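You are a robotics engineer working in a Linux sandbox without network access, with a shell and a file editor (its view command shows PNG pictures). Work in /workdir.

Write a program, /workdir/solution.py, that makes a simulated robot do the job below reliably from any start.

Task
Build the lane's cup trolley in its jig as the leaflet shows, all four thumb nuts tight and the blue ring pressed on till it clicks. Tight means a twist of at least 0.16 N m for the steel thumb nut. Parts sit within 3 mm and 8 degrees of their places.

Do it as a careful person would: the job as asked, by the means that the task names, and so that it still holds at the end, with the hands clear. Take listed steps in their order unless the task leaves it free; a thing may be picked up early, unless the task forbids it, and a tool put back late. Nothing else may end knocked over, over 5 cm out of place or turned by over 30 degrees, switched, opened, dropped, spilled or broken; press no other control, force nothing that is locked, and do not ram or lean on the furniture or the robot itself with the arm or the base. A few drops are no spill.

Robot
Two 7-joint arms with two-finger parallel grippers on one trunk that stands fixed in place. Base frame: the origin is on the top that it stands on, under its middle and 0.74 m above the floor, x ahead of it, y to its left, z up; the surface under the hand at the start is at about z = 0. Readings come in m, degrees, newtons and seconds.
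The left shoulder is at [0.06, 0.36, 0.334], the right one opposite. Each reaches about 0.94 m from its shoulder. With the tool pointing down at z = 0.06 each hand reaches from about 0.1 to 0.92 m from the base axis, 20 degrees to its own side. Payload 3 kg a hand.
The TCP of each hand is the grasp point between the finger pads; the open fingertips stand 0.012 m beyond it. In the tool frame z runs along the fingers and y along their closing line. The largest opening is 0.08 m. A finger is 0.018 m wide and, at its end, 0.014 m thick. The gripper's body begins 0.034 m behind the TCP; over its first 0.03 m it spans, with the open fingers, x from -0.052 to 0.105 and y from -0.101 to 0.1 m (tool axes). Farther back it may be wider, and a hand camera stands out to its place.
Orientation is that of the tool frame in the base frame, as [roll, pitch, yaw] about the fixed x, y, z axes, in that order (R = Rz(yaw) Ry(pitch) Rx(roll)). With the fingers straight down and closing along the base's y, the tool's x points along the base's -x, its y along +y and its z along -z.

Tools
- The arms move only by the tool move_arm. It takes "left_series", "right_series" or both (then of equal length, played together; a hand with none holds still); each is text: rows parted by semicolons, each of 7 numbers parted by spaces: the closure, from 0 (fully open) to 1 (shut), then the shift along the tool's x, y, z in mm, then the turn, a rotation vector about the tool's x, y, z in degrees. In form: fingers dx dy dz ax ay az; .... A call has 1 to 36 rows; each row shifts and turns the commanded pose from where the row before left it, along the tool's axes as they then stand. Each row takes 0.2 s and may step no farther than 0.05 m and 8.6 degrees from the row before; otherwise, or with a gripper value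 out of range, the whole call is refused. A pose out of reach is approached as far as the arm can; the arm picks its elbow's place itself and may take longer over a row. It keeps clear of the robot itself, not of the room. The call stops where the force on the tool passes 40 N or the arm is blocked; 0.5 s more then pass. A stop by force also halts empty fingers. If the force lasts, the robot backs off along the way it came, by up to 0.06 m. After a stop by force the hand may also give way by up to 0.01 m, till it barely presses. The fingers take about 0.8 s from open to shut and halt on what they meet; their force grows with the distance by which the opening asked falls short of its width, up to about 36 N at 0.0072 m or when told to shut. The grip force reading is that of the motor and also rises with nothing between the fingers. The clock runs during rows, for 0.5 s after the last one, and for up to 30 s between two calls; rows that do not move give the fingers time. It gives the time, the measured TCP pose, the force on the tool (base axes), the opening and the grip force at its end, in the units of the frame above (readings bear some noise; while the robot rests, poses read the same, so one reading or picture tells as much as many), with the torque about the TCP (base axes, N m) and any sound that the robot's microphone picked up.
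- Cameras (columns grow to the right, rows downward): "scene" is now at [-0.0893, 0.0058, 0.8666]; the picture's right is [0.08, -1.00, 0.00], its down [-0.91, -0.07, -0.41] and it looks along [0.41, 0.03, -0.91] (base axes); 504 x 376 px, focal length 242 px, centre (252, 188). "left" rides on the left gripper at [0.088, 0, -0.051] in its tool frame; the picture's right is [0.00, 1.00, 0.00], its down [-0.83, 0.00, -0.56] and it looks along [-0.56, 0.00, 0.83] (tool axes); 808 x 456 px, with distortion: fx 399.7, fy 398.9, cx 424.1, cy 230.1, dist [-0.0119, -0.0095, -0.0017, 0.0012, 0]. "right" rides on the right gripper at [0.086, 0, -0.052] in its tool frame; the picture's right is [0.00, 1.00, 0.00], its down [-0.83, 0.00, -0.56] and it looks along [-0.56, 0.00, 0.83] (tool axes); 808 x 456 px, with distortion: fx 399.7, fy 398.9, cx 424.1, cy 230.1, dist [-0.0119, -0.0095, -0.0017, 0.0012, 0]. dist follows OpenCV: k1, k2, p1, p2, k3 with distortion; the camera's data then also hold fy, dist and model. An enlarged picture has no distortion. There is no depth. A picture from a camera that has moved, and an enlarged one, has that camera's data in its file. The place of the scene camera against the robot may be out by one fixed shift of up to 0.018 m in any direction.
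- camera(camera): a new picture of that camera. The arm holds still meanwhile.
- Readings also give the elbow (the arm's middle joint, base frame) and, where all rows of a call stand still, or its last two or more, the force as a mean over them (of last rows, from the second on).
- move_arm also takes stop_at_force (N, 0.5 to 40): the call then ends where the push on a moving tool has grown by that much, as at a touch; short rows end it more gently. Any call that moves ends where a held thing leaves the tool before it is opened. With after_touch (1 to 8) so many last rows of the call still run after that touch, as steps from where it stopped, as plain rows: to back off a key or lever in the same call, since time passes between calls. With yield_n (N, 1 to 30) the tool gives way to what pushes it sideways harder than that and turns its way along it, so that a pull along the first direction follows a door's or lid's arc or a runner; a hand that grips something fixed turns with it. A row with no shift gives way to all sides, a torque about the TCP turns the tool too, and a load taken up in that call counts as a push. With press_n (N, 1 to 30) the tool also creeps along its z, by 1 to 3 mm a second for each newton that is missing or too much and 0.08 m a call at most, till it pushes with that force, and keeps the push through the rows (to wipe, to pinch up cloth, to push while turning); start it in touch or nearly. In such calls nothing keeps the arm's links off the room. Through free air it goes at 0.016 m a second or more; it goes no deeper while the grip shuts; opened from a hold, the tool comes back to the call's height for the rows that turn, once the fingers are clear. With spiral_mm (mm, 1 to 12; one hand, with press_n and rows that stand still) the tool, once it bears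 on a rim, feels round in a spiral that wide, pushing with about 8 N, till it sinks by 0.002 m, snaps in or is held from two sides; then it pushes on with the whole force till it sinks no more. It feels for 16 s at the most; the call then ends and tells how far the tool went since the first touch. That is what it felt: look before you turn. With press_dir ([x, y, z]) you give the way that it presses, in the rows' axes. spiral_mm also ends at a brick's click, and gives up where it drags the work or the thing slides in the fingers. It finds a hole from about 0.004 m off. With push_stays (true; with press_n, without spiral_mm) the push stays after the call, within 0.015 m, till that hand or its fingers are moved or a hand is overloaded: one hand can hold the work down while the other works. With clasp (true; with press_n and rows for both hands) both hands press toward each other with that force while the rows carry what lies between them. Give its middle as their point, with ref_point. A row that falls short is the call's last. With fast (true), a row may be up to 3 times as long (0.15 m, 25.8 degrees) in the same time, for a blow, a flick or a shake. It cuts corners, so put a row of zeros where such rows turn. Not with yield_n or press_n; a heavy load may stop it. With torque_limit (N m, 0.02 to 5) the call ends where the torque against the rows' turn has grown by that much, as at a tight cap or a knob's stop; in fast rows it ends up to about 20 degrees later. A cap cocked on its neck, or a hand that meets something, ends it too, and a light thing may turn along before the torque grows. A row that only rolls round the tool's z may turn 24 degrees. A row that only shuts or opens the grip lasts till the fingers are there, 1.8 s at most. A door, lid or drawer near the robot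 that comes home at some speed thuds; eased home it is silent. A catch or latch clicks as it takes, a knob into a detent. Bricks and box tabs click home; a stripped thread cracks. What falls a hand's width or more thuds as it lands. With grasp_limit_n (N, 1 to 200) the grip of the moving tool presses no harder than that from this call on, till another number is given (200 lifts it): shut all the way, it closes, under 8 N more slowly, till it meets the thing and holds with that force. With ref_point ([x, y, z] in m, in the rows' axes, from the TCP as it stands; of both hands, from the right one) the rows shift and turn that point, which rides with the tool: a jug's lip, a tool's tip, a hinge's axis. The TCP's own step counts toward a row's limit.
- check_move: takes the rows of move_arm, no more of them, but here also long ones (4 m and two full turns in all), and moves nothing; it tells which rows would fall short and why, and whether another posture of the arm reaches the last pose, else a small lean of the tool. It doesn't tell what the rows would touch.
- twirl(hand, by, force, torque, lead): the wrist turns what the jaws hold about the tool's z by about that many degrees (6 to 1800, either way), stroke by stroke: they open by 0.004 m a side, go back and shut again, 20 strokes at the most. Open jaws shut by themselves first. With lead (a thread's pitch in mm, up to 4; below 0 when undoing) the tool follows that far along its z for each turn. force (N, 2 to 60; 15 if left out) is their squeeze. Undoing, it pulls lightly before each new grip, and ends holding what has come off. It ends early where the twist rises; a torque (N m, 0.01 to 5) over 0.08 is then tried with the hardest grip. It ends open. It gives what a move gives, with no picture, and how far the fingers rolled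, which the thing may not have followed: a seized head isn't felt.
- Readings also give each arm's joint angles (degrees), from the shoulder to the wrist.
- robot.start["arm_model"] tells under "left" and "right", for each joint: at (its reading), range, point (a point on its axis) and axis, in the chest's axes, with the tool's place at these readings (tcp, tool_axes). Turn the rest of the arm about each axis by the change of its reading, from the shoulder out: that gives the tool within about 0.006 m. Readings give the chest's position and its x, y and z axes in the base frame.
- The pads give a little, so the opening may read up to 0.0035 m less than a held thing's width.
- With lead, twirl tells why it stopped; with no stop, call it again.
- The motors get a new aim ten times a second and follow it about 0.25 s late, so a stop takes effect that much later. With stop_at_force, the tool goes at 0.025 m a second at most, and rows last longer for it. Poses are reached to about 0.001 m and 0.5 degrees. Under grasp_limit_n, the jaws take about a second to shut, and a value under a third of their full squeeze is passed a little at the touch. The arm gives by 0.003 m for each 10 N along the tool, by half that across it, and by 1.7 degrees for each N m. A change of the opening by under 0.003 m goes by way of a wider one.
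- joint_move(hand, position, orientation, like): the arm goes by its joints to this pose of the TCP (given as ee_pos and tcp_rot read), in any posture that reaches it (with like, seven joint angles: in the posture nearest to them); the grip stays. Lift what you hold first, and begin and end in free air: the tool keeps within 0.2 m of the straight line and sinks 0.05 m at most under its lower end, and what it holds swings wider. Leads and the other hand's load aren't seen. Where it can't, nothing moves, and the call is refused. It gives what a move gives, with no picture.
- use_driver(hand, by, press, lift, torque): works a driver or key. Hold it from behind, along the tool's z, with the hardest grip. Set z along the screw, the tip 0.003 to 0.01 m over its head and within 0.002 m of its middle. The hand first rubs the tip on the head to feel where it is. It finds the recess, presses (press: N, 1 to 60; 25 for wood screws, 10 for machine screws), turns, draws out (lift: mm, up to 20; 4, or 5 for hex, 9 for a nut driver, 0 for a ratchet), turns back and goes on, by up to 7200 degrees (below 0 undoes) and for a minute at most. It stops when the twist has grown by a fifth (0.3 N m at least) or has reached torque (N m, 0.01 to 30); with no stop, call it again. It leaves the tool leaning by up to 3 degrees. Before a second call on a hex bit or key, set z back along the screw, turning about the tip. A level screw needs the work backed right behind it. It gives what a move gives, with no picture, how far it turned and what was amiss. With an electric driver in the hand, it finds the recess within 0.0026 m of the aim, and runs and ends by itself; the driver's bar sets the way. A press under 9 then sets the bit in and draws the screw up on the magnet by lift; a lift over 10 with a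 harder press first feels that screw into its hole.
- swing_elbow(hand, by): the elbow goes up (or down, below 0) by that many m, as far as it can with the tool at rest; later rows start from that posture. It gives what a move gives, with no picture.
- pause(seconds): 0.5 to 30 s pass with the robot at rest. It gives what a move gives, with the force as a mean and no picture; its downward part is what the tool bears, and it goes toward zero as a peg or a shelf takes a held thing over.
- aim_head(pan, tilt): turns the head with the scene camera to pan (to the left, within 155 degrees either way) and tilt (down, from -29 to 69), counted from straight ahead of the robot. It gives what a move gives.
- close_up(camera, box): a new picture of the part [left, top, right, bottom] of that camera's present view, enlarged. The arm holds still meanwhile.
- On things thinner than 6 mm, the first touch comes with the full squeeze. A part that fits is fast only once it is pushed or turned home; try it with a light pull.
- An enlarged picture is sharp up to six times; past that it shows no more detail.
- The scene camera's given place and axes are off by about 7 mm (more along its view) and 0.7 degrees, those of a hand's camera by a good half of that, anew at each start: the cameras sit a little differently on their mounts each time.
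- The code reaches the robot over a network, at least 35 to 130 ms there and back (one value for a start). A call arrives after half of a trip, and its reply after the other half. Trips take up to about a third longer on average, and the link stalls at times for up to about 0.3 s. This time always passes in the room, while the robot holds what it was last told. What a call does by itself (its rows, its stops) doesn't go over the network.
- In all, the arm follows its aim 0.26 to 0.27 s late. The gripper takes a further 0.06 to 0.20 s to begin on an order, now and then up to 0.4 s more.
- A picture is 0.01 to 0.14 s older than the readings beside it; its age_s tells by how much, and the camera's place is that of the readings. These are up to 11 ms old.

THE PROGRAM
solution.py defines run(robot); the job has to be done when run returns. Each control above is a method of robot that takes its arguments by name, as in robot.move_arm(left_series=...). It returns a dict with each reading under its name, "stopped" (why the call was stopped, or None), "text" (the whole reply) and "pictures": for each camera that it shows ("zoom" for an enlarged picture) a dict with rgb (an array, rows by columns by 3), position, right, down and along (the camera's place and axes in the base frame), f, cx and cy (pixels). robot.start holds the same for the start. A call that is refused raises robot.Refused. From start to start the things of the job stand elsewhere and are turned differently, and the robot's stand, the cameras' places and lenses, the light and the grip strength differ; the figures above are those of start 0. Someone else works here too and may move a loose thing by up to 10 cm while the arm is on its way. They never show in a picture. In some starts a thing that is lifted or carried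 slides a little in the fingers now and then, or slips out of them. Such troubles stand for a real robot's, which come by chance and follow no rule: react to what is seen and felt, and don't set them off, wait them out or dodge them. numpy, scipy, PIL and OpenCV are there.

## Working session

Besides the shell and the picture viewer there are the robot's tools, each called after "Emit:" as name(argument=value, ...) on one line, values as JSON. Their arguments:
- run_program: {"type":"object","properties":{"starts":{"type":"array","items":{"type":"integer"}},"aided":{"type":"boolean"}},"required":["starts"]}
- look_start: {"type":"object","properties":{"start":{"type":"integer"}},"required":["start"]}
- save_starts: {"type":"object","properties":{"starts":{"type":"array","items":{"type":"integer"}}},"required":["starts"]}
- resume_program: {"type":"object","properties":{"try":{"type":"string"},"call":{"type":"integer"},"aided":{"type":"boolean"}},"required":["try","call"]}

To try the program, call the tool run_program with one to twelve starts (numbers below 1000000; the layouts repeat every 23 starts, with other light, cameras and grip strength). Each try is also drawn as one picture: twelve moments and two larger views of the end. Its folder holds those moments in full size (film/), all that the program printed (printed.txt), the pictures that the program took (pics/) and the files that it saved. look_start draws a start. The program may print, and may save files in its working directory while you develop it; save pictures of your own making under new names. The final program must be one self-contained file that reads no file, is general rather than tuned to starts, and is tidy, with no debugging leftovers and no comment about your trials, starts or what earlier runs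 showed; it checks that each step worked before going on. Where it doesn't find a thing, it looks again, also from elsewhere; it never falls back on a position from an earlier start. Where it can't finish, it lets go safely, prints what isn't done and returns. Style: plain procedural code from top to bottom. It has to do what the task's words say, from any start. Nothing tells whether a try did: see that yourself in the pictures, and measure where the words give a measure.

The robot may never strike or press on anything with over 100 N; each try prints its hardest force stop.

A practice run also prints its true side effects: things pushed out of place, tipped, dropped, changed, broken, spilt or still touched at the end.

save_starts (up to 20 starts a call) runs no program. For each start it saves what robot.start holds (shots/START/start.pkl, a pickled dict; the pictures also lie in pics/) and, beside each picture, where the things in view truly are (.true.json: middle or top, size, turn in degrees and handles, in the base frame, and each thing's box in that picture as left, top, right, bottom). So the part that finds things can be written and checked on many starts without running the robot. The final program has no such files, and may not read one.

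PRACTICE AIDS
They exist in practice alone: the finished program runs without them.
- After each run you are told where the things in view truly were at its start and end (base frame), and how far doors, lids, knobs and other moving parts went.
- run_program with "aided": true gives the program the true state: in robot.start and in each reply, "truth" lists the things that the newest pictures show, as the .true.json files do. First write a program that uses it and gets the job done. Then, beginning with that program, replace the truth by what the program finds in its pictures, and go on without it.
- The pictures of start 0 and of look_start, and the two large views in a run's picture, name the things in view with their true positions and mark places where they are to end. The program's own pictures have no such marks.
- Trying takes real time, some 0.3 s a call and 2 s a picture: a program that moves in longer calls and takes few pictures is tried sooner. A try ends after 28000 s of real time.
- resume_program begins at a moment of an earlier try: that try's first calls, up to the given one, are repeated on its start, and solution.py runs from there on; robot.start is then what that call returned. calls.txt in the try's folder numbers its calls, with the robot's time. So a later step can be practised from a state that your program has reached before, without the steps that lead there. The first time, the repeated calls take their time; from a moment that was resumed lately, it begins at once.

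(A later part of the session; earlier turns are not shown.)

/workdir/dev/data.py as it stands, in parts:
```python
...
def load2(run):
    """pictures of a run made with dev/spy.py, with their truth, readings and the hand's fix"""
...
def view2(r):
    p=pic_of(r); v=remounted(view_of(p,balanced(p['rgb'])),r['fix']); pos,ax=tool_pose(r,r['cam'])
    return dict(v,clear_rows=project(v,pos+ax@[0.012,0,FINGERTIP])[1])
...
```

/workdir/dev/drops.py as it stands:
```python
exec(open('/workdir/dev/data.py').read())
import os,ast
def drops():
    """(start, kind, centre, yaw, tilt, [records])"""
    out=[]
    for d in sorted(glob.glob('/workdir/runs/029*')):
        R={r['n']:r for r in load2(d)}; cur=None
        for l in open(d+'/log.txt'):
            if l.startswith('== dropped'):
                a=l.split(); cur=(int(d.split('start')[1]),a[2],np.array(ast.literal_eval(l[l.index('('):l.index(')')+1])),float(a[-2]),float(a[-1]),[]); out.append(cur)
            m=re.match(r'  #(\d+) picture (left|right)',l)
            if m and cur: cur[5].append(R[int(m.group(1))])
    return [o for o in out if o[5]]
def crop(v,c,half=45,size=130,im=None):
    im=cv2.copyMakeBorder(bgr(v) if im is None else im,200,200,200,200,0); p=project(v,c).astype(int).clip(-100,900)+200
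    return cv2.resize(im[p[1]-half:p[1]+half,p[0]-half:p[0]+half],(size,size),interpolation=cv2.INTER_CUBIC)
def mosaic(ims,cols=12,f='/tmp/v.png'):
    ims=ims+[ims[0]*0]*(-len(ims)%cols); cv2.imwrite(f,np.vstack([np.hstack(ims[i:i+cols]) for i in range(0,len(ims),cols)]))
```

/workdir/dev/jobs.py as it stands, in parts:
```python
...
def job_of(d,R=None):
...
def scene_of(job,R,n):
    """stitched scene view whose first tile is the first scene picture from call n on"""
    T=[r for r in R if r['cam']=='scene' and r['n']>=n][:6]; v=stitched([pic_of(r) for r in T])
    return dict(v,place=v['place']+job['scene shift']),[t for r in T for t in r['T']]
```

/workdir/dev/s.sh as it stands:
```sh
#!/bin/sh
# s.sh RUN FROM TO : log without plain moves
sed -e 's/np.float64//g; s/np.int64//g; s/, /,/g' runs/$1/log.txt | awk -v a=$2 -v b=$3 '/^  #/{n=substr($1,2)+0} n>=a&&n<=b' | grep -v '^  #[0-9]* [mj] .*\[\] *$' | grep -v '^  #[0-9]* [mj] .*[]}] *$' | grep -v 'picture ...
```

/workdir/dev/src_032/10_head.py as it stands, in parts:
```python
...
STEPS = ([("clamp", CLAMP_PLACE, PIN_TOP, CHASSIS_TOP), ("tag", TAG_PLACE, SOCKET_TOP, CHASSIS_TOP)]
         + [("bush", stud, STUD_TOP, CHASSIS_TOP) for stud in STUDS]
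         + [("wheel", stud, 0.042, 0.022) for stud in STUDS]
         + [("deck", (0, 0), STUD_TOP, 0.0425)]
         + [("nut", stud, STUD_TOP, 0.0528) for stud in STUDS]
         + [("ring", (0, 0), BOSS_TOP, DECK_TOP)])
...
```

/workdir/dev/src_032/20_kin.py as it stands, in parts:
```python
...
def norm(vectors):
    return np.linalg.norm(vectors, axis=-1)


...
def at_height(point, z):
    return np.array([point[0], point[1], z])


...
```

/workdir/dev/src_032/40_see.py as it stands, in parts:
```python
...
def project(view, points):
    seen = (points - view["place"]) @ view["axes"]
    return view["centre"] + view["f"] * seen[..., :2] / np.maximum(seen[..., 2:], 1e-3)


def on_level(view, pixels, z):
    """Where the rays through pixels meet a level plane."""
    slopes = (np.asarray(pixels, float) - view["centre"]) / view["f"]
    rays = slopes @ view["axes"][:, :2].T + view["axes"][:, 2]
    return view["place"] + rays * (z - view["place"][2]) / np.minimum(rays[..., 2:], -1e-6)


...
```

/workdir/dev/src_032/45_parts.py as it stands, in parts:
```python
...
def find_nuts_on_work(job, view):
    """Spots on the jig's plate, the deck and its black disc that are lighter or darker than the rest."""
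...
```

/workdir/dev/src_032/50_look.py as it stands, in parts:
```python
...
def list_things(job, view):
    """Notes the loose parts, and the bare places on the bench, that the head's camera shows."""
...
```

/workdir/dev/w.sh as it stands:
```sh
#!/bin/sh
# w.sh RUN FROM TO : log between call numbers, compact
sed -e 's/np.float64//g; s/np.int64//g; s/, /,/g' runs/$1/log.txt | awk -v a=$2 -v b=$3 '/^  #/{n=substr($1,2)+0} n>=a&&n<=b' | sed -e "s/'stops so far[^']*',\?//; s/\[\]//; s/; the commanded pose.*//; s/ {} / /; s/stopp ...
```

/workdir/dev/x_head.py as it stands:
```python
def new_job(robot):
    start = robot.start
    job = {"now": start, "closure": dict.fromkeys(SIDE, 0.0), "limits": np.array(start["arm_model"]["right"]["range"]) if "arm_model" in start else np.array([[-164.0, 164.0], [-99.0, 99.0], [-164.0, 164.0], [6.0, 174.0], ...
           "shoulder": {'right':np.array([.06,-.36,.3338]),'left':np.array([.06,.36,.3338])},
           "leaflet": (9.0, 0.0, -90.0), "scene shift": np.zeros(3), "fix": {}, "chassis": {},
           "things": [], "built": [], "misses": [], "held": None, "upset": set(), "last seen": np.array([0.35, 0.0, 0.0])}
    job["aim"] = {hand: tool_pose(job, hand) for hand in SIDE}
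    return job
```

```bash
cd /workdir; python3 - <<'E'
exec(open('dev/jobs.py').read())
R=load2('runs/032_start33'); ims=[]
for r in R:
    if r['n'] in (436,468,477,484,506,509,513,576,578,640,656):
        print(r['n'],[(t['kind'],t['centre'],t['yaw'],t['tilt']) for t in r['T'] if t['kind'] in('chassis','deck','tag','clamp')])
    if r['n'] in (480,484,506,509): ims.append(cv2.resize(bgr(view2(r)),(606,342)))
mosaic(ims,2)
E
```

```text
436 [('clamp', [0.376, 0.12, 0.024], -135.0, 0), ('tag', [0.352, 0.144, 0.026], -14.0, 0), ('deck', [0.368, 0.126, 0.049], 45.0, 0)]
468 [('clamp', [0.376, 0.12, 0.024], -135.0, 0), ('tag', [0.352, 0.144, 0.026], -14.0, 0), ('deck', [0.368, 0.126, 0.049], 45.0, 0)]
477 [('clamp', [0.376, 0.12, 0.024], -135.0, 0), ('tag', [0.352, 0.144, 0.026], -14.0, 0), ('deck', [0.368, 0.126, 0.049], 45.0, 0)]
484 [('clamp', [0.376, 0.12, 0.024], -135.0, 0), ('tag', [0.352, 0.144, 0.026], -14.0, 0), ('deck', [0.368, 0.126, 0.049], 45.0, 0)]
506 [('clamp', [0.353, 0.118, 0.031], -139.0, 0), ('tag', [0.327, 0.143, 0.035], -31.0, 51), ('deck', [0.346, 0.125, 0.056], 41.0, 0)]
509 [('clamp', [0.353, 0.118, 0.031], -139.0, 0), ('tag', [0.327, 0.143, 0.035], -31.0, 51), ('deck', [0.346, 0.125, 0.056], 41.0, 0)]
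513 [('clamp', [0.353, 0.118, 0.031], -139.0, 0), ('tag', [0.327, 0.143, 0.035], -31.0, 51), ('deck', [0.346, 0.125, 0.056], 41.0, 0)]
578 [('clamp', [0.375, 0.12, 0.024], -135.0, 0), ('tag', [0.348, 0.143, 0.028], -23.0, 47), ('deck', [0.368, 0.126, 0.049], 45.0, 0)]
640 [('clamp', [0.375, 0.12, 0.024], -135.0, 0), ('tag', [0.347, 0.143, 0.028], -24.0, 47), ('deck', [0.368, 0.127, 0.049], 45.0, 0)]
656 [('clamp', [0.375, 0.12, 0.024], -135.0, 0), ('tag', [0.348, 0.143, 0.027], -24.0, 47), ('deck', [0.368, 0.126, 0.049], 45.0, 0)]
```

View /tmp/v.png

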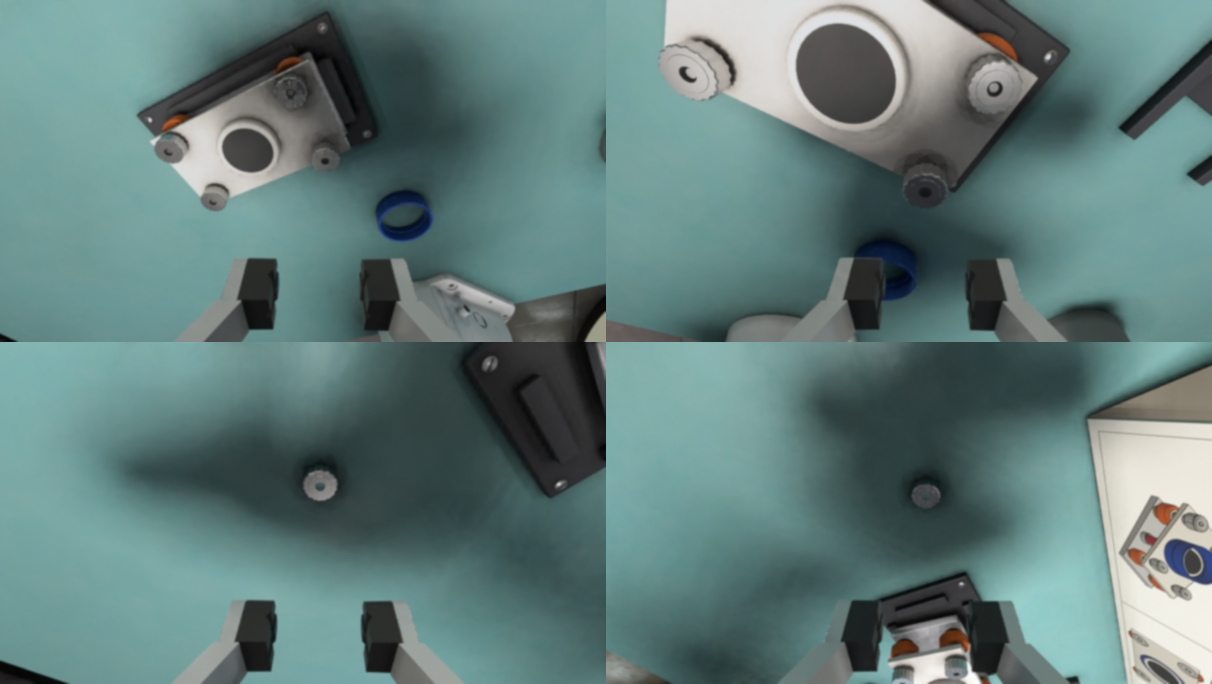

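```bash
cd /workdir; sh dev/w.sh 032_start25 830 860 | grep -v '^seen' | cut -c1-200; echo; sh dev/s.sh 032_start26 99 275 | grep -v '^seen\|^things' | cut -c1-150
```

```text
  #832 picture left [('ring',[0.417,0.069,0.019],131.0,17)]
   settled ring 1 0 [0.4181,0.0654,0.0] 0.5508999824523926 0.40720000863075256
  #833 j 1584.4 l [0.4305,0.0921,0.1609] [179.9,0.0,66.1] F [-1.0,-0.5,-1.0] T 0.0 w 0.0678 0.1  
  #835 picture left 
   settled ring 2 0 [0.4162,0.0658,0.0] 0.5503000020980835 0.23199999332427979
  #836 j 1592.6 l [0.4167,0.0648,0.125] [179.9,0.1,-45.1] F [-0.4,0.7,-0.5] T 0.02 w 0.0678 0.0  
== hover ring [0.4162,0.0658,0.0] left 72 8.6373
  #839 picture left [('ring',[0.417,0.069,0.019],131.0,17)]
   settled ring 3 0 [0.4168,0.0662,0.0] 0.5508999824523926 0.25060001015663147
   grip 3.0 9.3137 [0.4168,0.0662,0.019] 0.076
  #840 m 1599.1 l [0.4168,0.065,0.125] [179.8,0.1,-45.0] F [-0.6,-0.2,0.6] T 0.0 w 0.0758 0.0 
  #841 m 1600.6 l [0.417,0.0659,0.0597] [179.8,0.1,-45.0] F [0.7,-0.7,0.3] T -0.05 w 0.0758 0.0 
  #842 m 1602.8 l [0.4164,0.0673,0.0194] [179.8,0.1,-45.0] F [0.4,0.0,0.0] T 0.0 w 0.0758 0.1 {'stop_at_force': 8} 
  #843 m 1604.4 l [0.4164,0.0668,0.0196] [179.8,0.1,-45.0] F [0.3,0.1,0.4] T 0.0 w 0.0613 22.5 
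   held [1.0454,-0.0384,19.3998] -0.1
  #844 m 1606.2 l [0.4171,0.0667,0.1242] [179.8,0.1,-45.0] F [-0.1,-0.1,-0.3] T -0.01 w 0.0613 21.9 
  #845 j 1608.0 l [0.3674,0.1269,0.1248] [179.7,0.1,-45.0] F [-0.2,-1.2,0.7] T 0.06 w 0.0613 21.5  
== over ring left 9 1.3306
  #847 m 1609.2 l [0.3663,0.1267,0.0997] [179.7,0.2,-45.1] F [1.1,0.3,0.3] T 0.0 w 0.0613 21.7 
  #848 m 1610.2 l [0.3664,0.1269,0.0789] [179.7,0.2,-45.1] F [0.3,0.2,-0.3] T -0.02 w 0.0613 21.5 
  #849 m 1611.1 l [0.3666,0.1282,0.0796] [179.7,0.2,-44.6] F [-0.6,0.2,-0.9] T 0.0 w 0.0613 22.2 
  #850 m 1611.9 l [0.3674,0.127,0.0795] [179.7,0.2,-45.1] F [-0.9,-0.3,0.1] T 0.04 w 0.0613 22.2 
  #851 m 1613.3 l [0.3678,0.1276,0.0748] [179.7,0.2,-45.1] F [-0.1,-0.3,-0.6] T 0.0 w 0.0611 21.6 {'stop_at_force': 6} ["stop 4 (left) F changed by as much as was asked
   lowered 0.0554 0.047
  #852 m 1616.9 l [0.3675,0.1265,0.0592] [180.0,0.2,-45.6] F [-0.3,0.6,0.5] T 0.0 w 0.0604 20.6 {'press_n': 22,'spiral_mm': 4,'press_dir': [0.0017453283658983084,-0.0034906460986588498,0.999
   spiralled 0.0398 0.047
  #853 m 1617.9 l [0.3675,0.1266,0.0591] [180.0,0.2,-45.7] F [-0.4,1.1,0.8] T 0.0 w 0.0708 0.1 
  #854 m 1619.3 l [0.3668,0.1267,0.1247] [180.0,0.1,-45.7] F [-0.2,-0.5,-0.9] T -0.01 w 0.0708 0.1 
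  #856 picture left [('clamp',[0.375,0.12,0.024],-135.0,0),('deck',[0.367,0.127,0.049],-135.0,0),('ring',[0.367,0.128,0.059],133.0,0),('trolley chassis',[0.367,0.128,0.034],-135.0,0)]
   in place ring 0.4769
REFUSED joint_move it found no way there; nothing moved
  #857 j 1623.9 l [0.3705,0.12,0.4048] [-179.8,-2.2,48.5] F [0.1,0.1,0.0] T 0.02 w 0.0708 0.1  
REFUSED joint_move it found no way there; nothing moved
  #858 j 1625.9 l [0.2931,0.1735,0.542] [178.8,-1.3,95.6] F [0.3,-0.2,0.0] T 0.01 w 0.0708 0.1  
  #859 j 1627.9 l [0.1748,0.2702,0.6381] [-180.0,0.1,142.0] F [0.6,0.1,-0.3] T 0.0 w 0.0708 0.0  

!! forced bush
!! dropped
== hover bush [0.4221,0.2507,0.0] left 120 0.0
  #117 picture left [('bush',[0.426,0.25,0.013],74.0,0)]
   settled bush 1 0 [0.4267,0.2498,0.0] 0.541 0.401
  #120 picture left []
   settled bush 2 0 [0.4259,0.2493,0.0] 0.562 0.299
== hover bush [0.4261,0.2492,0.0] left 128 0.0
  #124 picture left [('bush',[0.426,0.25,0.013],74.0,0)]
   settled bush 3 0 [0.426,0.2494,0.0] 0.563 0.280
   grip 3.0 0.0388 [0.4254,0.2489,0.022] 0.028
   held [0.4078,0.0,20.8] 0.0
== over bush left 7 3.721
   lowered 0.0595 0.016
   spiralled 0.0171 0.016
  #139 picture left [('bush',[0.428,0.145,0.029],50.0,0)]
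   in place bush 0.8073
== hover bush [0.3137,0.2387,0.0] right 48 0.6988
  #146 picture right [('bush',[0.315,0.24,0.013],12.0,0)]
   settled bush 1 0 [0.3151,0.2398,0.0] 0.693 0.488
  #149 picture right []
   settled bush 2 0 [0.3152,0.2401,0.0] 0.633 0.319
== hover bush [0.3156,0.2405,0.0] right 104 0.0
  #153 picture right [('bush',[0.315,0.24,0.013],12.0,0)]
   settled bush 3 0 [0.3155,0.2404,0.0] 0.621 0.343
   grip 3.0 0.0 [0.3158,0.2404,0.022] 0.028
   held [-0.4764,-0.0227,21.2026] -0.3
== over bush right 8 4.7067
   lowered 0.0162 0.016
  #169 picture right [('bush',[0.348,0.068,0.029],-3.0,0)]
   in place bush 0.7658
== hover bush [0.1551,0.2718,0.0] right 77 140.4996
  #173 picture right []
   settled bush 1 0 [0.1573,0.2753,0.0] 0.665 0.495
  #176 picture right []
   settled bush 2 0 [0.157,0.2757,0.0] 0.655 0.350
== hover bush [0.1565,0.2761,0.0] right 77 140.1077
  #180 picture right []
   settled bush 3 0 [0.1571,0.2754,0.0] 0.659 0.379
   grip 3.0 140.0561 [0.1592,0.273,0.0212] 0.028
   held [8.376,-0.0,19.8747] -30.0
   hand over
== put down right left (array([0.59 ,0.256,0.   ]),(35.484),(25.816)) -30.0 [0.0,0.0,1.0]
== hover bush [0.59,0.256,0.0] left 16 0.0
  #199 picture left [('bush',[0.59,0.257,0.013],65.0,0)]
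   settled bush 1 0 [0.59,0.2565,0.0] 0.578 0.416
  #202 picture left []
   settled bush 2 0 [0.59,0.2565,0.0] 0.603 0.316
== hover bush [0.5899,0.2571,0.0] left 48 0.0
  #206 picture left [('bush',[0.59,0.257,0.013],65.0,0)]
   settled bush 3 0 [0.59,0.2565,0.0] 0.619 0.353
   grip 3.0 0.0 [0.5902,0.2571,0.022] 0.028
   held [0.0111,-0.0227,21.4997] 0.1
== over bush left 7 3.972
   lowered 0.0162 0.016
  #222 picture left [('bush',[0.386,0.188,0.029],35.0,0)]
   in place bush 0.8275
== hover bush [0.6011,0.3389,0.0] left 48 0.0
  #226 picture left [('bush',[0.599,0.344,0.007],-164.0,100)]
   settled bush 1 99.5 [0.5995,0.3433,0.0] 0.565 0.408
  #229 picture left []
   settled bush 2 99.5 [0.5997,0.3435,0.0] 0.541 0.258
== hover bush [0.603,0.3311,0.0102] left 101 192.5
  #233 picture left []
   settled bush 3 99.5 [0.5995,0.3441,0.0] 0.504 0.230
   grip 3.0 192.5 [0.5972,0.3527,0.0164] 0.028
   held [-14.4851,-0.0144,16.2049] 69.4999
   hand over
== put down left left (array([0.494,0.32 ,0.   ]),(30.377),(26.118)) 69.4999 [-0.3007,0.0011,0.9537]
== hover bush [0.494,0.32,0.0] left 40 0.0
  #250 picture left [('bush',[0.499,0.319,0.013],-65.0,0)]
   settled bush 1 0 [0.499,0.3187,0.0] 0.574 0.442
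  #253 picture left []
   settled bush 2 0 [0.4994,0.3186,0.0] 0.605 0.335
== hover bush [0.4993,0.3192,0.0] left 40 0.0
  #257 picture left [('bush',[0.499,0.319,0.013],-65.0,0)]
   settled bush 3 0 [0.4995,0.3185,0.0] 0.636 0.308
   grip 3.0 0.0 [0.4995,0.3184,0.022] 0.028
   held [0.4796,-0.0,21.2009] 0.1
== over bush left 6 3.481
   lowered 0.0158 0.016
  #272 picture left [('bush',[0.308,0.108,0.029],-110.0,0)]
   in place bush 0.8304
== hover wheel [0.5176,0.2489,0.0] left 32 0.0
```

```bash
cd /workdir; grep '#852 ' runs/032_start25/log.txt | cut -c250-; grep -h '~\|snap' runs/032_start27/log.txt | cut -c200- | tail -1; sh dev/s.sh 032_start26 328 400 | grep -v '^seen' | cut -c1-210; cat > dev/pics.py <<'E'
exec(open('dev/jobs.py').read())
# pics.py RUN kind n n n ... : crops round the thing of that kind nearest to the jig / hand
R={r['n']:r for r in load2('runs/'+sys.argv[1])}; ims=[]
for n in map(int,sys.argv[3:]):
    r=R[n]; v=view2(r); c=on_level(v,v['centre']+[0,30],.03)
    T=sorted([t for t in r['T'] if t['kind']==sys.argv[2]],key=lambda t:norm(t['centre']-c))
    im=crop(v,np.array(T[0]['centre']) if T else c,int(os.environ.get('H',120)),380); cv2.putText(im,str(n),(2,14),0,.5,(0,0,255),1); ims.append(im)
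mosaic(ims,3)
E
```

```text
the left tool went since the first touch: [-0.0002, -0.0012, -0.0119]', 'stopped in row 10 (left hand): it sank and bears again, or is held from two sides; the commanded pose is now the measured one']
d): the force on the tool changed by as much as was asked; the commanded pose now lies on the row's line, as far along as the tool got"]
!! forced wheel
!! dropped
things [('deck',[0.318,-0.048,0.004],0.0),('nut',[0.269,0.262,0.0],0.0),('nut',[0.309,0.179,0.0],0.1),('nut',[0.202,0.072,0.0],0.1),('nut',[0.221,0.131,0.0],0.2),('wheel',[0.472,0.013,0.0],0.6),('ring
== hover wheel [0.3846,0.1633,0.016] left 160 204.9953
  #346 picture left [('wheel',[0.385,0.162,0.023],119.0,180)]
   settled wheel 1 0 [0.3842,0.1609,0.016] 0.466 0.296
  #349 picture left [('tag',[0.35,0.144,0.026],-23.0,0)]
   settled wheel 2 0 [0.3841,0.1609,0.016] 0.523 0.224
== hover wheel [0.3843,0.161,0.016] left 24 207.1494
  #353 picture left [('wheel',[0.385,0.162,0.023],119.0,180)]
   settled wheel 3 0 [0.3841,0.1607,0.016] 0.544 0.221
   grip 3.0 194.4153 [0.384,0.1608,0.031] 0.04
!! grip failed stopped in row 7 (left hand): the force on the tool changed by as much as was asked; the commanded pose now lies on the row's line,as far along as the tool got
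!! miss wheel left
== hover wheel [0.384,0.1608,0.016] left 168 229.2075
  #362 picture left [('wheel',[0.385,0.162,0.023],119.0,180)]
   settled wheel 1 0 [0.3841,0.1615,0.016] 0.554 0.328
  #365 picture left [('clamp',[0.375,0.12,0.024],-135.0,0)]
   settled wheel 2 0 [0.3845,0.1609,0.016] 0.538 0.238
== hover wheel [0.3845,0.1609,0.016] left 168 217.8696
  #369 picture left [('wheel',[0.385,0.162,0.023],119.0,180)]
   settled wheel 3 0 [0.3844,0.1611,0.016] 0.527 0.246
   grip 3.0 249.8061 [0.3844,0.1618,0.035] 0.04
!! grip failed stopped in row 8 (left hand): the force on the tool changed by as much as was asked; the commanded pose now lies on the row's line,as far along as the tool got
!! miss wheel left
== hover wheel [0.4723,0.0134,0.0] left 168 0.0
  #378 picture left [('wheel',[0.47,0.01,0.007],135.0,0)]
   settled wheel 1 0 [0.4693,0.0093,0.0] 0.649 0.376
  #381 picture left []
   settled wheel 2 0 [0.4698,0.0089,0.0] 0.611 0.239
== hover wheel [0.4699,0.0088,0.0] left 168 0.0
  #385 picture left [('wheel',[0.47,0.01,0.007],135.0,0)]
   settled wheel 3 0 [0.4697,0.0089,0.0] 0.618 0.258
   grip 3.0 0.0 [0.47,0.0088,0.015] 0.048
   held [-0.1205,0.0122,15.1006] 0.1
== over wheel left 6 1.4982
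   lowered 0.0296 0.022
   spiralled 0.0283 0.022
!! not in
== put down left left (array([0.494,0.24 ,0.   ]),(19.917),(19.320)) 0.1 [-0.0,-0.0017,1.0]
```

```bash
cd /workdir; sh dev/s.sh 032_start29 206 436 | grep -v '^seen\|picture' | cut -c1-170 | sed -n '1,200p' | awk 'NR>14' | head -70; python3 dev/pics.py 032_start29 bush 265 309 326 374 427 431
```

```text
   settled bush 1 180 [0.4444,0.0911,0.0] 0.646 0.388
   settled bush 2 180 [0.4452,0.0917,0.0] 0.589 0.334
== hover bush [0.4452,0.0917,0.026] left 105 713.7087
   settled bush 3 180 [0.4451,0.0913,0.0] 0.625 0.360
   grip 3.0 inf [0.4448,0.0925,0.0151] 0.028
== hover bush [0.4451,0.0913,0.026] left 149 610.9926
   settled bush 4 180 [0.4453,0.0915,0.0] 0.604 0.305
   grip 3.0 inf [0.4483,0.0915,0.0164] 0.028
== hover bush [0.4453,0.0915,0.026] left 157 638.5382
   settled bush 5 180 [0.4457,0.0917,0.0] 0.593 0.315
   grip 3.0 641.5139 [0.4486,0.0925,0.0244] 0.02
!! grip failed None
!! miss bush left
== hover bush [0.6334,0.4765,0.0] left 120 0.0
   settled bush 1 0 [0.6322,0.4689,0.0] 0.681 0.512
   settled bush 2 0 [0.6322,0.469,0.0] 0.648 0.312
== hover bush [0.6321,0.469,0.0] left 184 0.0
   settled bush 3 0 [0.6322,0.4689,0.0] 0.637 0.310
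   grip 3.0 0.0 [0.632,0.4691,0.022] 0.028
   held [0.755,0.0,22.3014] 0.1
== over bush left 6 3.7823
   lowered 0.0159 0.016
   in place bush 0.8293
== hover bush [0.4457,0.0917,0.026] left 105 714.3202
   settled bush 1 180 [0.4455,0.0897,0.0] 0.712 0.465
   settled bush 2 180 [0.4457,0.0903,0.0] 0.636 0.345
== hover bush [0.4457,0.0903,0.026] left 157 696.8013
   settled bush 3 180 [0.4459,0.0902,0.0] 0.626 0.320
   grip 3.0 691.4267 [0.4488,0.091,0.0244] 0.02
!! grip failed None
!! miss bush left
== hover bush [0.4459,0.0902,0.026] left 90 626.2364
   settled bush 1 180 [0.4453,0.0886,0.0] 0.675 0.418
   settled bush 2 180 [0.4455,0.0892,0.0] 0.618 0.288
== hover bush [0.4455,0.0892,0.026] left 84 644.8384
   settled bush 3 180 [0.4449,0.089,0.0] 0.609 0.303
   grip 3.0 658.7498 [0.4438,0.0871,0.0239] 0.02
!! grip failed stopped in row 8 (left hand): the force on the tool changed by as much as was asked; the commanded pose now lies on the row's line,as far along as the tool
!! miss bush left
things [('deck',[0.32,-0.096,0.004],0.0),('nut',[0.169,0.15,0.0],0.0),('nut',[0.216,0.095,0.0],0.0),('nut',[0.126,-0.159,0.0],0.0),('nut',[0.438,-0.008,0.0],0.0),('wheel'
== hover bush [0.357,0.051,0.008] left 160 4.1866
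   settled bush 1 99.5 [0.3652,0.0572,0.008] 0.217 0.115
!! miss bush None
things [('deck',[0.32,-0.096,0.004],0.0),('nut',[0.169,0.15,0.0],0.0),('nut',[0.216,0.095,0.0],0.0),('nut',[0.126,-0.159,0.0],0.0),('nut',[0.438,-0.008,0.0],0.0),('wheel'
== hover bush [0.437,0.1615,0.016] left 24 45.0477
   settled bush 1 99.5 [0.445,0.1565,0.016] 0.167 0.132
!! miss bush None
== hover bush [0.395,0.2027,0.016] left 32 3.4224
   settled bush 1 0 [0.3847,0.2101,0.016] 0.115 0.167
!! miss bush None
== hover bush [0.357,0.0508,0.008] left 160 4.2242
   settled bush 1 99.5 [0.3647,0.0584,0.008] 0.211 0.111
!! miss bush NoneTraceback (most recent call last):
  File "/workdir/dev/pics.py", line 5, in <module>
    r=R[n]; v=view2(r); c=on_level(v,v['centre']+[0,30],.03)
      ~^^^
KeyError: 265
```

```bash
cd /workdir; sh dev/s.sh 032_start29 206 436 | grep 'picture' | cut -c1-90 | sed -n '4,14p'; sh dev/w.sh 032_start29 265 269;  sh dev/s.sh 032_start30 820 870 | grep -v '^seen' | cut -c1-200;  sh dev/w.sh 032_start30 845 849; for s in 24 31; do sh dev/s.sh 032_start$s $([ $s = 24 ] && echo 383 410 || echo 293 372) | cut -c1-200 | head -20; done
```

```text
  #245 picture left [('bush',[0.349,0.067,0.029],69.0,0)]
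  #249 picture left [('bush',[0.445,0.092,0.013],62.0,180)]
  #252 picture left []
  #256 picture left [('bush',[0.445,0.092,0.013],62.0,180)]
  #260 picture left []
  #264 picture left []
  #274 picture left [('bush',[0.632,0.47,0.013],137.0,0)]
  #277 picture left []
  #281 picture left [('bush',[0.632,0.47,0.013],137.0,0)]
  #297 picture left [('bush',[0.387,0.187,0.029],97.0,0)]
  #301 picture left [('bush',[0.445,0.091,0.013],62.0,180)]
  #265 m 408.2 l [0.4743,0.0994,0.1252] [-179.9,30.0,15.0] F [0.5,0.0,0.4] T 0.03 w 0.0202 0.0 
  #266 m 409.6 l [0.4595,0.0946,0.0631] [-179.9,30.0,14.9] F [0.3,-0.5,0.2] T 0.04 w 0.0202 0.0 
  #267 m 412.1 l [0.4492,0.092,0.0248] [-179.9,30.0,15.0] F [-0.6,-0.6,-0.1] T 0.01 w 0.0202 0.0 {'stop_at_force': 8} 
  #268 m 413.3 l [0.4493,0.0921,0.0248] [-179.9,30.0,15.0] F [0.3,0.8,0.2] T 0.0 w 0.0182 23.9 
!! grip failed None
  #269 m 414.7 l [0.4494,0.0921,0.0248] [-179.9,30.0,15.0] F [0.1,0.1,-1.2] T 0.02 w 0.0201 0.0 
  #821 picture left []
  #824 picture left []
  #827 picture left []
  #831 picture left []
== hover nut [0.3391,-0.078,0.0] left 160 0.0
  #836 picture left []
   settled nut 1 90 [0.3283,-0.0758,0.0] 0.456 0.351
  #839 picture left []
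   settled nut 2 90 [0.3287,-0.0758,0.0] 0.346 0.268
== hover nut [0.3238,-0.0808,0.011] left 144 402.1114
  #843 picture left []
   settled nut 3 90 [0.3294,-0.0744,0.0] 0.339 0.260
   grip 3.0 402.0011 [0.3294,-0.0744,0.017] 0.03
   held [0.4734,7.0,6.4992] nan
!! grip failed None
!! miss nut left
== hover nut [0.2769,-0.1272,0.0] left 168 0.0
  #854 picture left []
   settled nut 1 90 [0.2755,-0.1276,0.0] 0.384 0.305
  #858 picture left []
   settled nut 2 90 [0.2738,-0.1256,0.005] 0.312 0.247
== hover nut [0.2788,-0.1207,0.016] left 101 164.0
  #863 picture left []
   settled nut 3 90 [0.2733,-0.125,0.005] 0.247 0.209
!! miss nut None
  #845 m 1466.6 l [0.3285,-0.0758,0.0565] [-180.0,0.1,135.0] F [-0.5,-0.9,0.5] T -0.01 w 0.0299 0.0 
  #846 m 1468.8 l [0.3303,-0.0741,0.0175] [-180.0,0.1,135.0] F [-0.5,-0.5,0.7] T -0.02 w 0.0299 0.1 {'stop_at_force': 8} 
  #847 m 1470.0 l [0.328,-0.0764,0.0176] [180.0,0.2,134.9] F [-4.8,-4.9,-0.2] T 0.11 w 0.0099 38.5 
   held [0.4734,7.0,6.4992] nan
  #848 m 1470.9 l [0.328,-0.0763,0.0178] [-180.0,0.2,135.0] F [-3.5,5.4,10.9] T -0.07 w 0.0099 39.3 ['stop 2 (left) F passed its limit at 59 N 
!! grip failed None
  #849 m 1472.3 l [0.328,-0.0765,0.0178] [180.0,0.2,134.9] F [0.1,-0.3,-0.2] T -0.03 w 0.0298 0.0 
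!! forced deck
!! dropped
things [('deck',[0.395,-0.14,0.016],0.0),('nut',[0.225,-0.052,0.0],0.0),('nut',[0.47,-0.048,0.0],0.0),('nut',[0.65,-0.205,0.0],0.1),('nut',[0.652,-0.335,0.0],0.2),('ring',[0.312,-0.273,0.0],0.7)]
== hover deck [0.3953,-0.1399,0.016] right 12 6.3918
  #401 picture right []
seen [('nut',[0.4709,-0.0474,0.0],0.0),('ring',[0.308,-0.276,0.0],0.7)]
!! miss deck None
!! forced deck
!! dropped
things [('deck',[0.409,0.142,0.016],0.0),('nut',[0.445,0.001,0.0],0.0),('nut',[0.247,0.172,0.0],0.1),('nut',[0.127,0.177,0.0],0.2),('nut',[0.049,0.162,0.0],0.5),('ring',[0.188,0.122,0.0],0.7)]
== hover deck [0.409,0.1419,0.016] left 19 4.9253
  #311 picture left [('bush',[0.428,0.146,0.029],-159.0,0),('deck',[0.394,0.139,0.058],59.0,19)]
seen [('nut',[0.4451,0.0015,0.0],1.4)]
!! miss deck None
things [('deck',[0.409,0.14,0.016],0.0),('nut',[0.445,0.001,0.0],0.0),('nut',[0.247,0.172,0.0],0.1),('nut',[0.127,0.177,0.0],0.2),('nut',[0.049,0.162,0.0],0.5),('ring',[0.188,0.122,0.0],0.7)]
  #325 picture left []
seen []
  #332 picture right []
seen [('nut',[0.0498,0.1642,0.0],0.2)]
  #340 picture left []
seen []
  #363 picture left []
seen [('deck',[0.3704,0.1459,0.016],0.0)]
== hover deck [0.3704,0.1459,0.016] left 9 131.2406
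  #367 picture left [('tag',[0.351,0.145,0.026],-56.0,0),('trolley chassis',[0.368,0.127,0.034],-135.0,0)]
seen [('nut',[0.4455,0.0019,0.0],0.2)]
!! miss deck None
```

```bash
cd /workdir; cat > /tmp/e.py <<'E'
exec(open('dev/jobs.py').read())
ims=[]
for s,ns in ((24,(401,)),(31,(311,367))):
    R={r['n']:r for r in load2(f'runs/032_start{s}')}
    for n in ns: ims.append(cv2.resize(bgr(view2(R[n])),(606,342)))
d='runs/032_start30'; R=load2(d); job=job_of(d,R); v,T=scene_of(job,R,760); job['built']=STEPS[:14]; job['upset']={'nut'}
p=project(v,at_height(job['jig'],.04)).astype(int); ims.append(cv2.resize(bgr(v)[p[1]-85:p[1]+86,p[0]-151:p[0]+152],(606,342),interpolation=cv2.INTER_CUBIC))
print([(t['foot'],t['miss']) for t in find_nuts_on_work(job,v)]); list_things(job,v); print([(t['kind'],t['foot']) for t in job['things']])
mosaic(ims,2)
E
python3 /tmp/e.py
```

```text
[(array([0.3682, 0.0697, 0.    ]), np.float32(0.0)), (array([0.3692, 0.0707, 0.    ]), np.float32(0.0)), (array([0.3772, 0.0797, 0.    ]), np.float32(0.0)), (array([0.3772, 0.0807, 0.    ]), np.float32(0.0)), (array([0.4102, 0.1967, 0.    ]), np.float32(0.0)), (array([0.4102, 0.1977, 0.    ]), np.float32(0.0)), (array([0.4102, 0.1987, 0.    ]), np.float32(0.0)), (array([0.4112, 0.1967, 0.    ]), np.float32(0.0)), (array([0.4112, 0.1977, 0.    ]), np.float32(0.0)), (array([0.4112, 0.1987, 0.    ]), np.float32(0.0)), (array([0.4122, 0.1967, 0.    ]), np.float32(0.0)), (array([0.4122, 0.1977, 0.    ]), np.float32(0.0)), (array([0.4122, 0.1987, 0.    ]), np.float32(0.0)), (array([0.4122, 0.1997, 0.    ]), np.float32(0.0)), (array([0.4132, 0.1967, 0.    ]), np.float32(0.0)), (array([0.4132, 0.1977, 0.    ]), np.float32(0.0)), (array([0.4132, 0.1987, 0.    ]), np.float32(0.0)), (array([0.4132, 0.1997, 0.    ]),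 np.float32(0.0)), (array([0.4142, 0.1977, 0.    ]), np.float32(0.0)), (array([0.4142, 0.1987, 0.    ]), np.float32(0.0)), (array([0.4142, 0.1997, 0.    ]), np.float32(0.0)), (array([0.4142, 0.2007, 0.    ]), np.float32(0.0)), (array([0.4152, 0.1977, 0.    ]), np.float32(0.0)), (array([0.4152, 0.1987, 0.    ]), np.float32(0.0)), (array([0.4152, 0.1997, 0.    ]), np.float32(0.0)), (array([0.4152, 0.2007, 0.    ]), np.float32(0.0)), (array([0.4162, 0.1977, 0.    ]), np.float32(0.0)), (array([0.4162, 0.1987, 0.    ]), np.float32(0.0)), (array([0.4162, 0.1997, 0.    ]), np.float32(0.0)), (array([0.4162, 0.2007, 0.    ]), np.float32(0.0)), (array([0.4172, 0.1987, 0.    ]), np.float32(0.0)), (array([0.4172, 0.1997, 0.    ]), np.float32(0.0)), (array([0.4172, 0.2007, 0.    ]), np.float32(0.0)), (array([0.4172, 0.2017, 0.    ]), np.float32(0.0)), (array([0.4182, 0.1997, 0.    ]), np.float32(0.0)), (array([0.4182, 0.2007, 0.    ]), np.float32(0.0)), (array([0.4542, 0.1547, 0.    ]), np.float32(9.8948485e-06))]
[('nut', array([0.4251, 0.1462, 0.047 ])), ('ring', array([ 0.1094, -0.0798,  0.    ]))]
```

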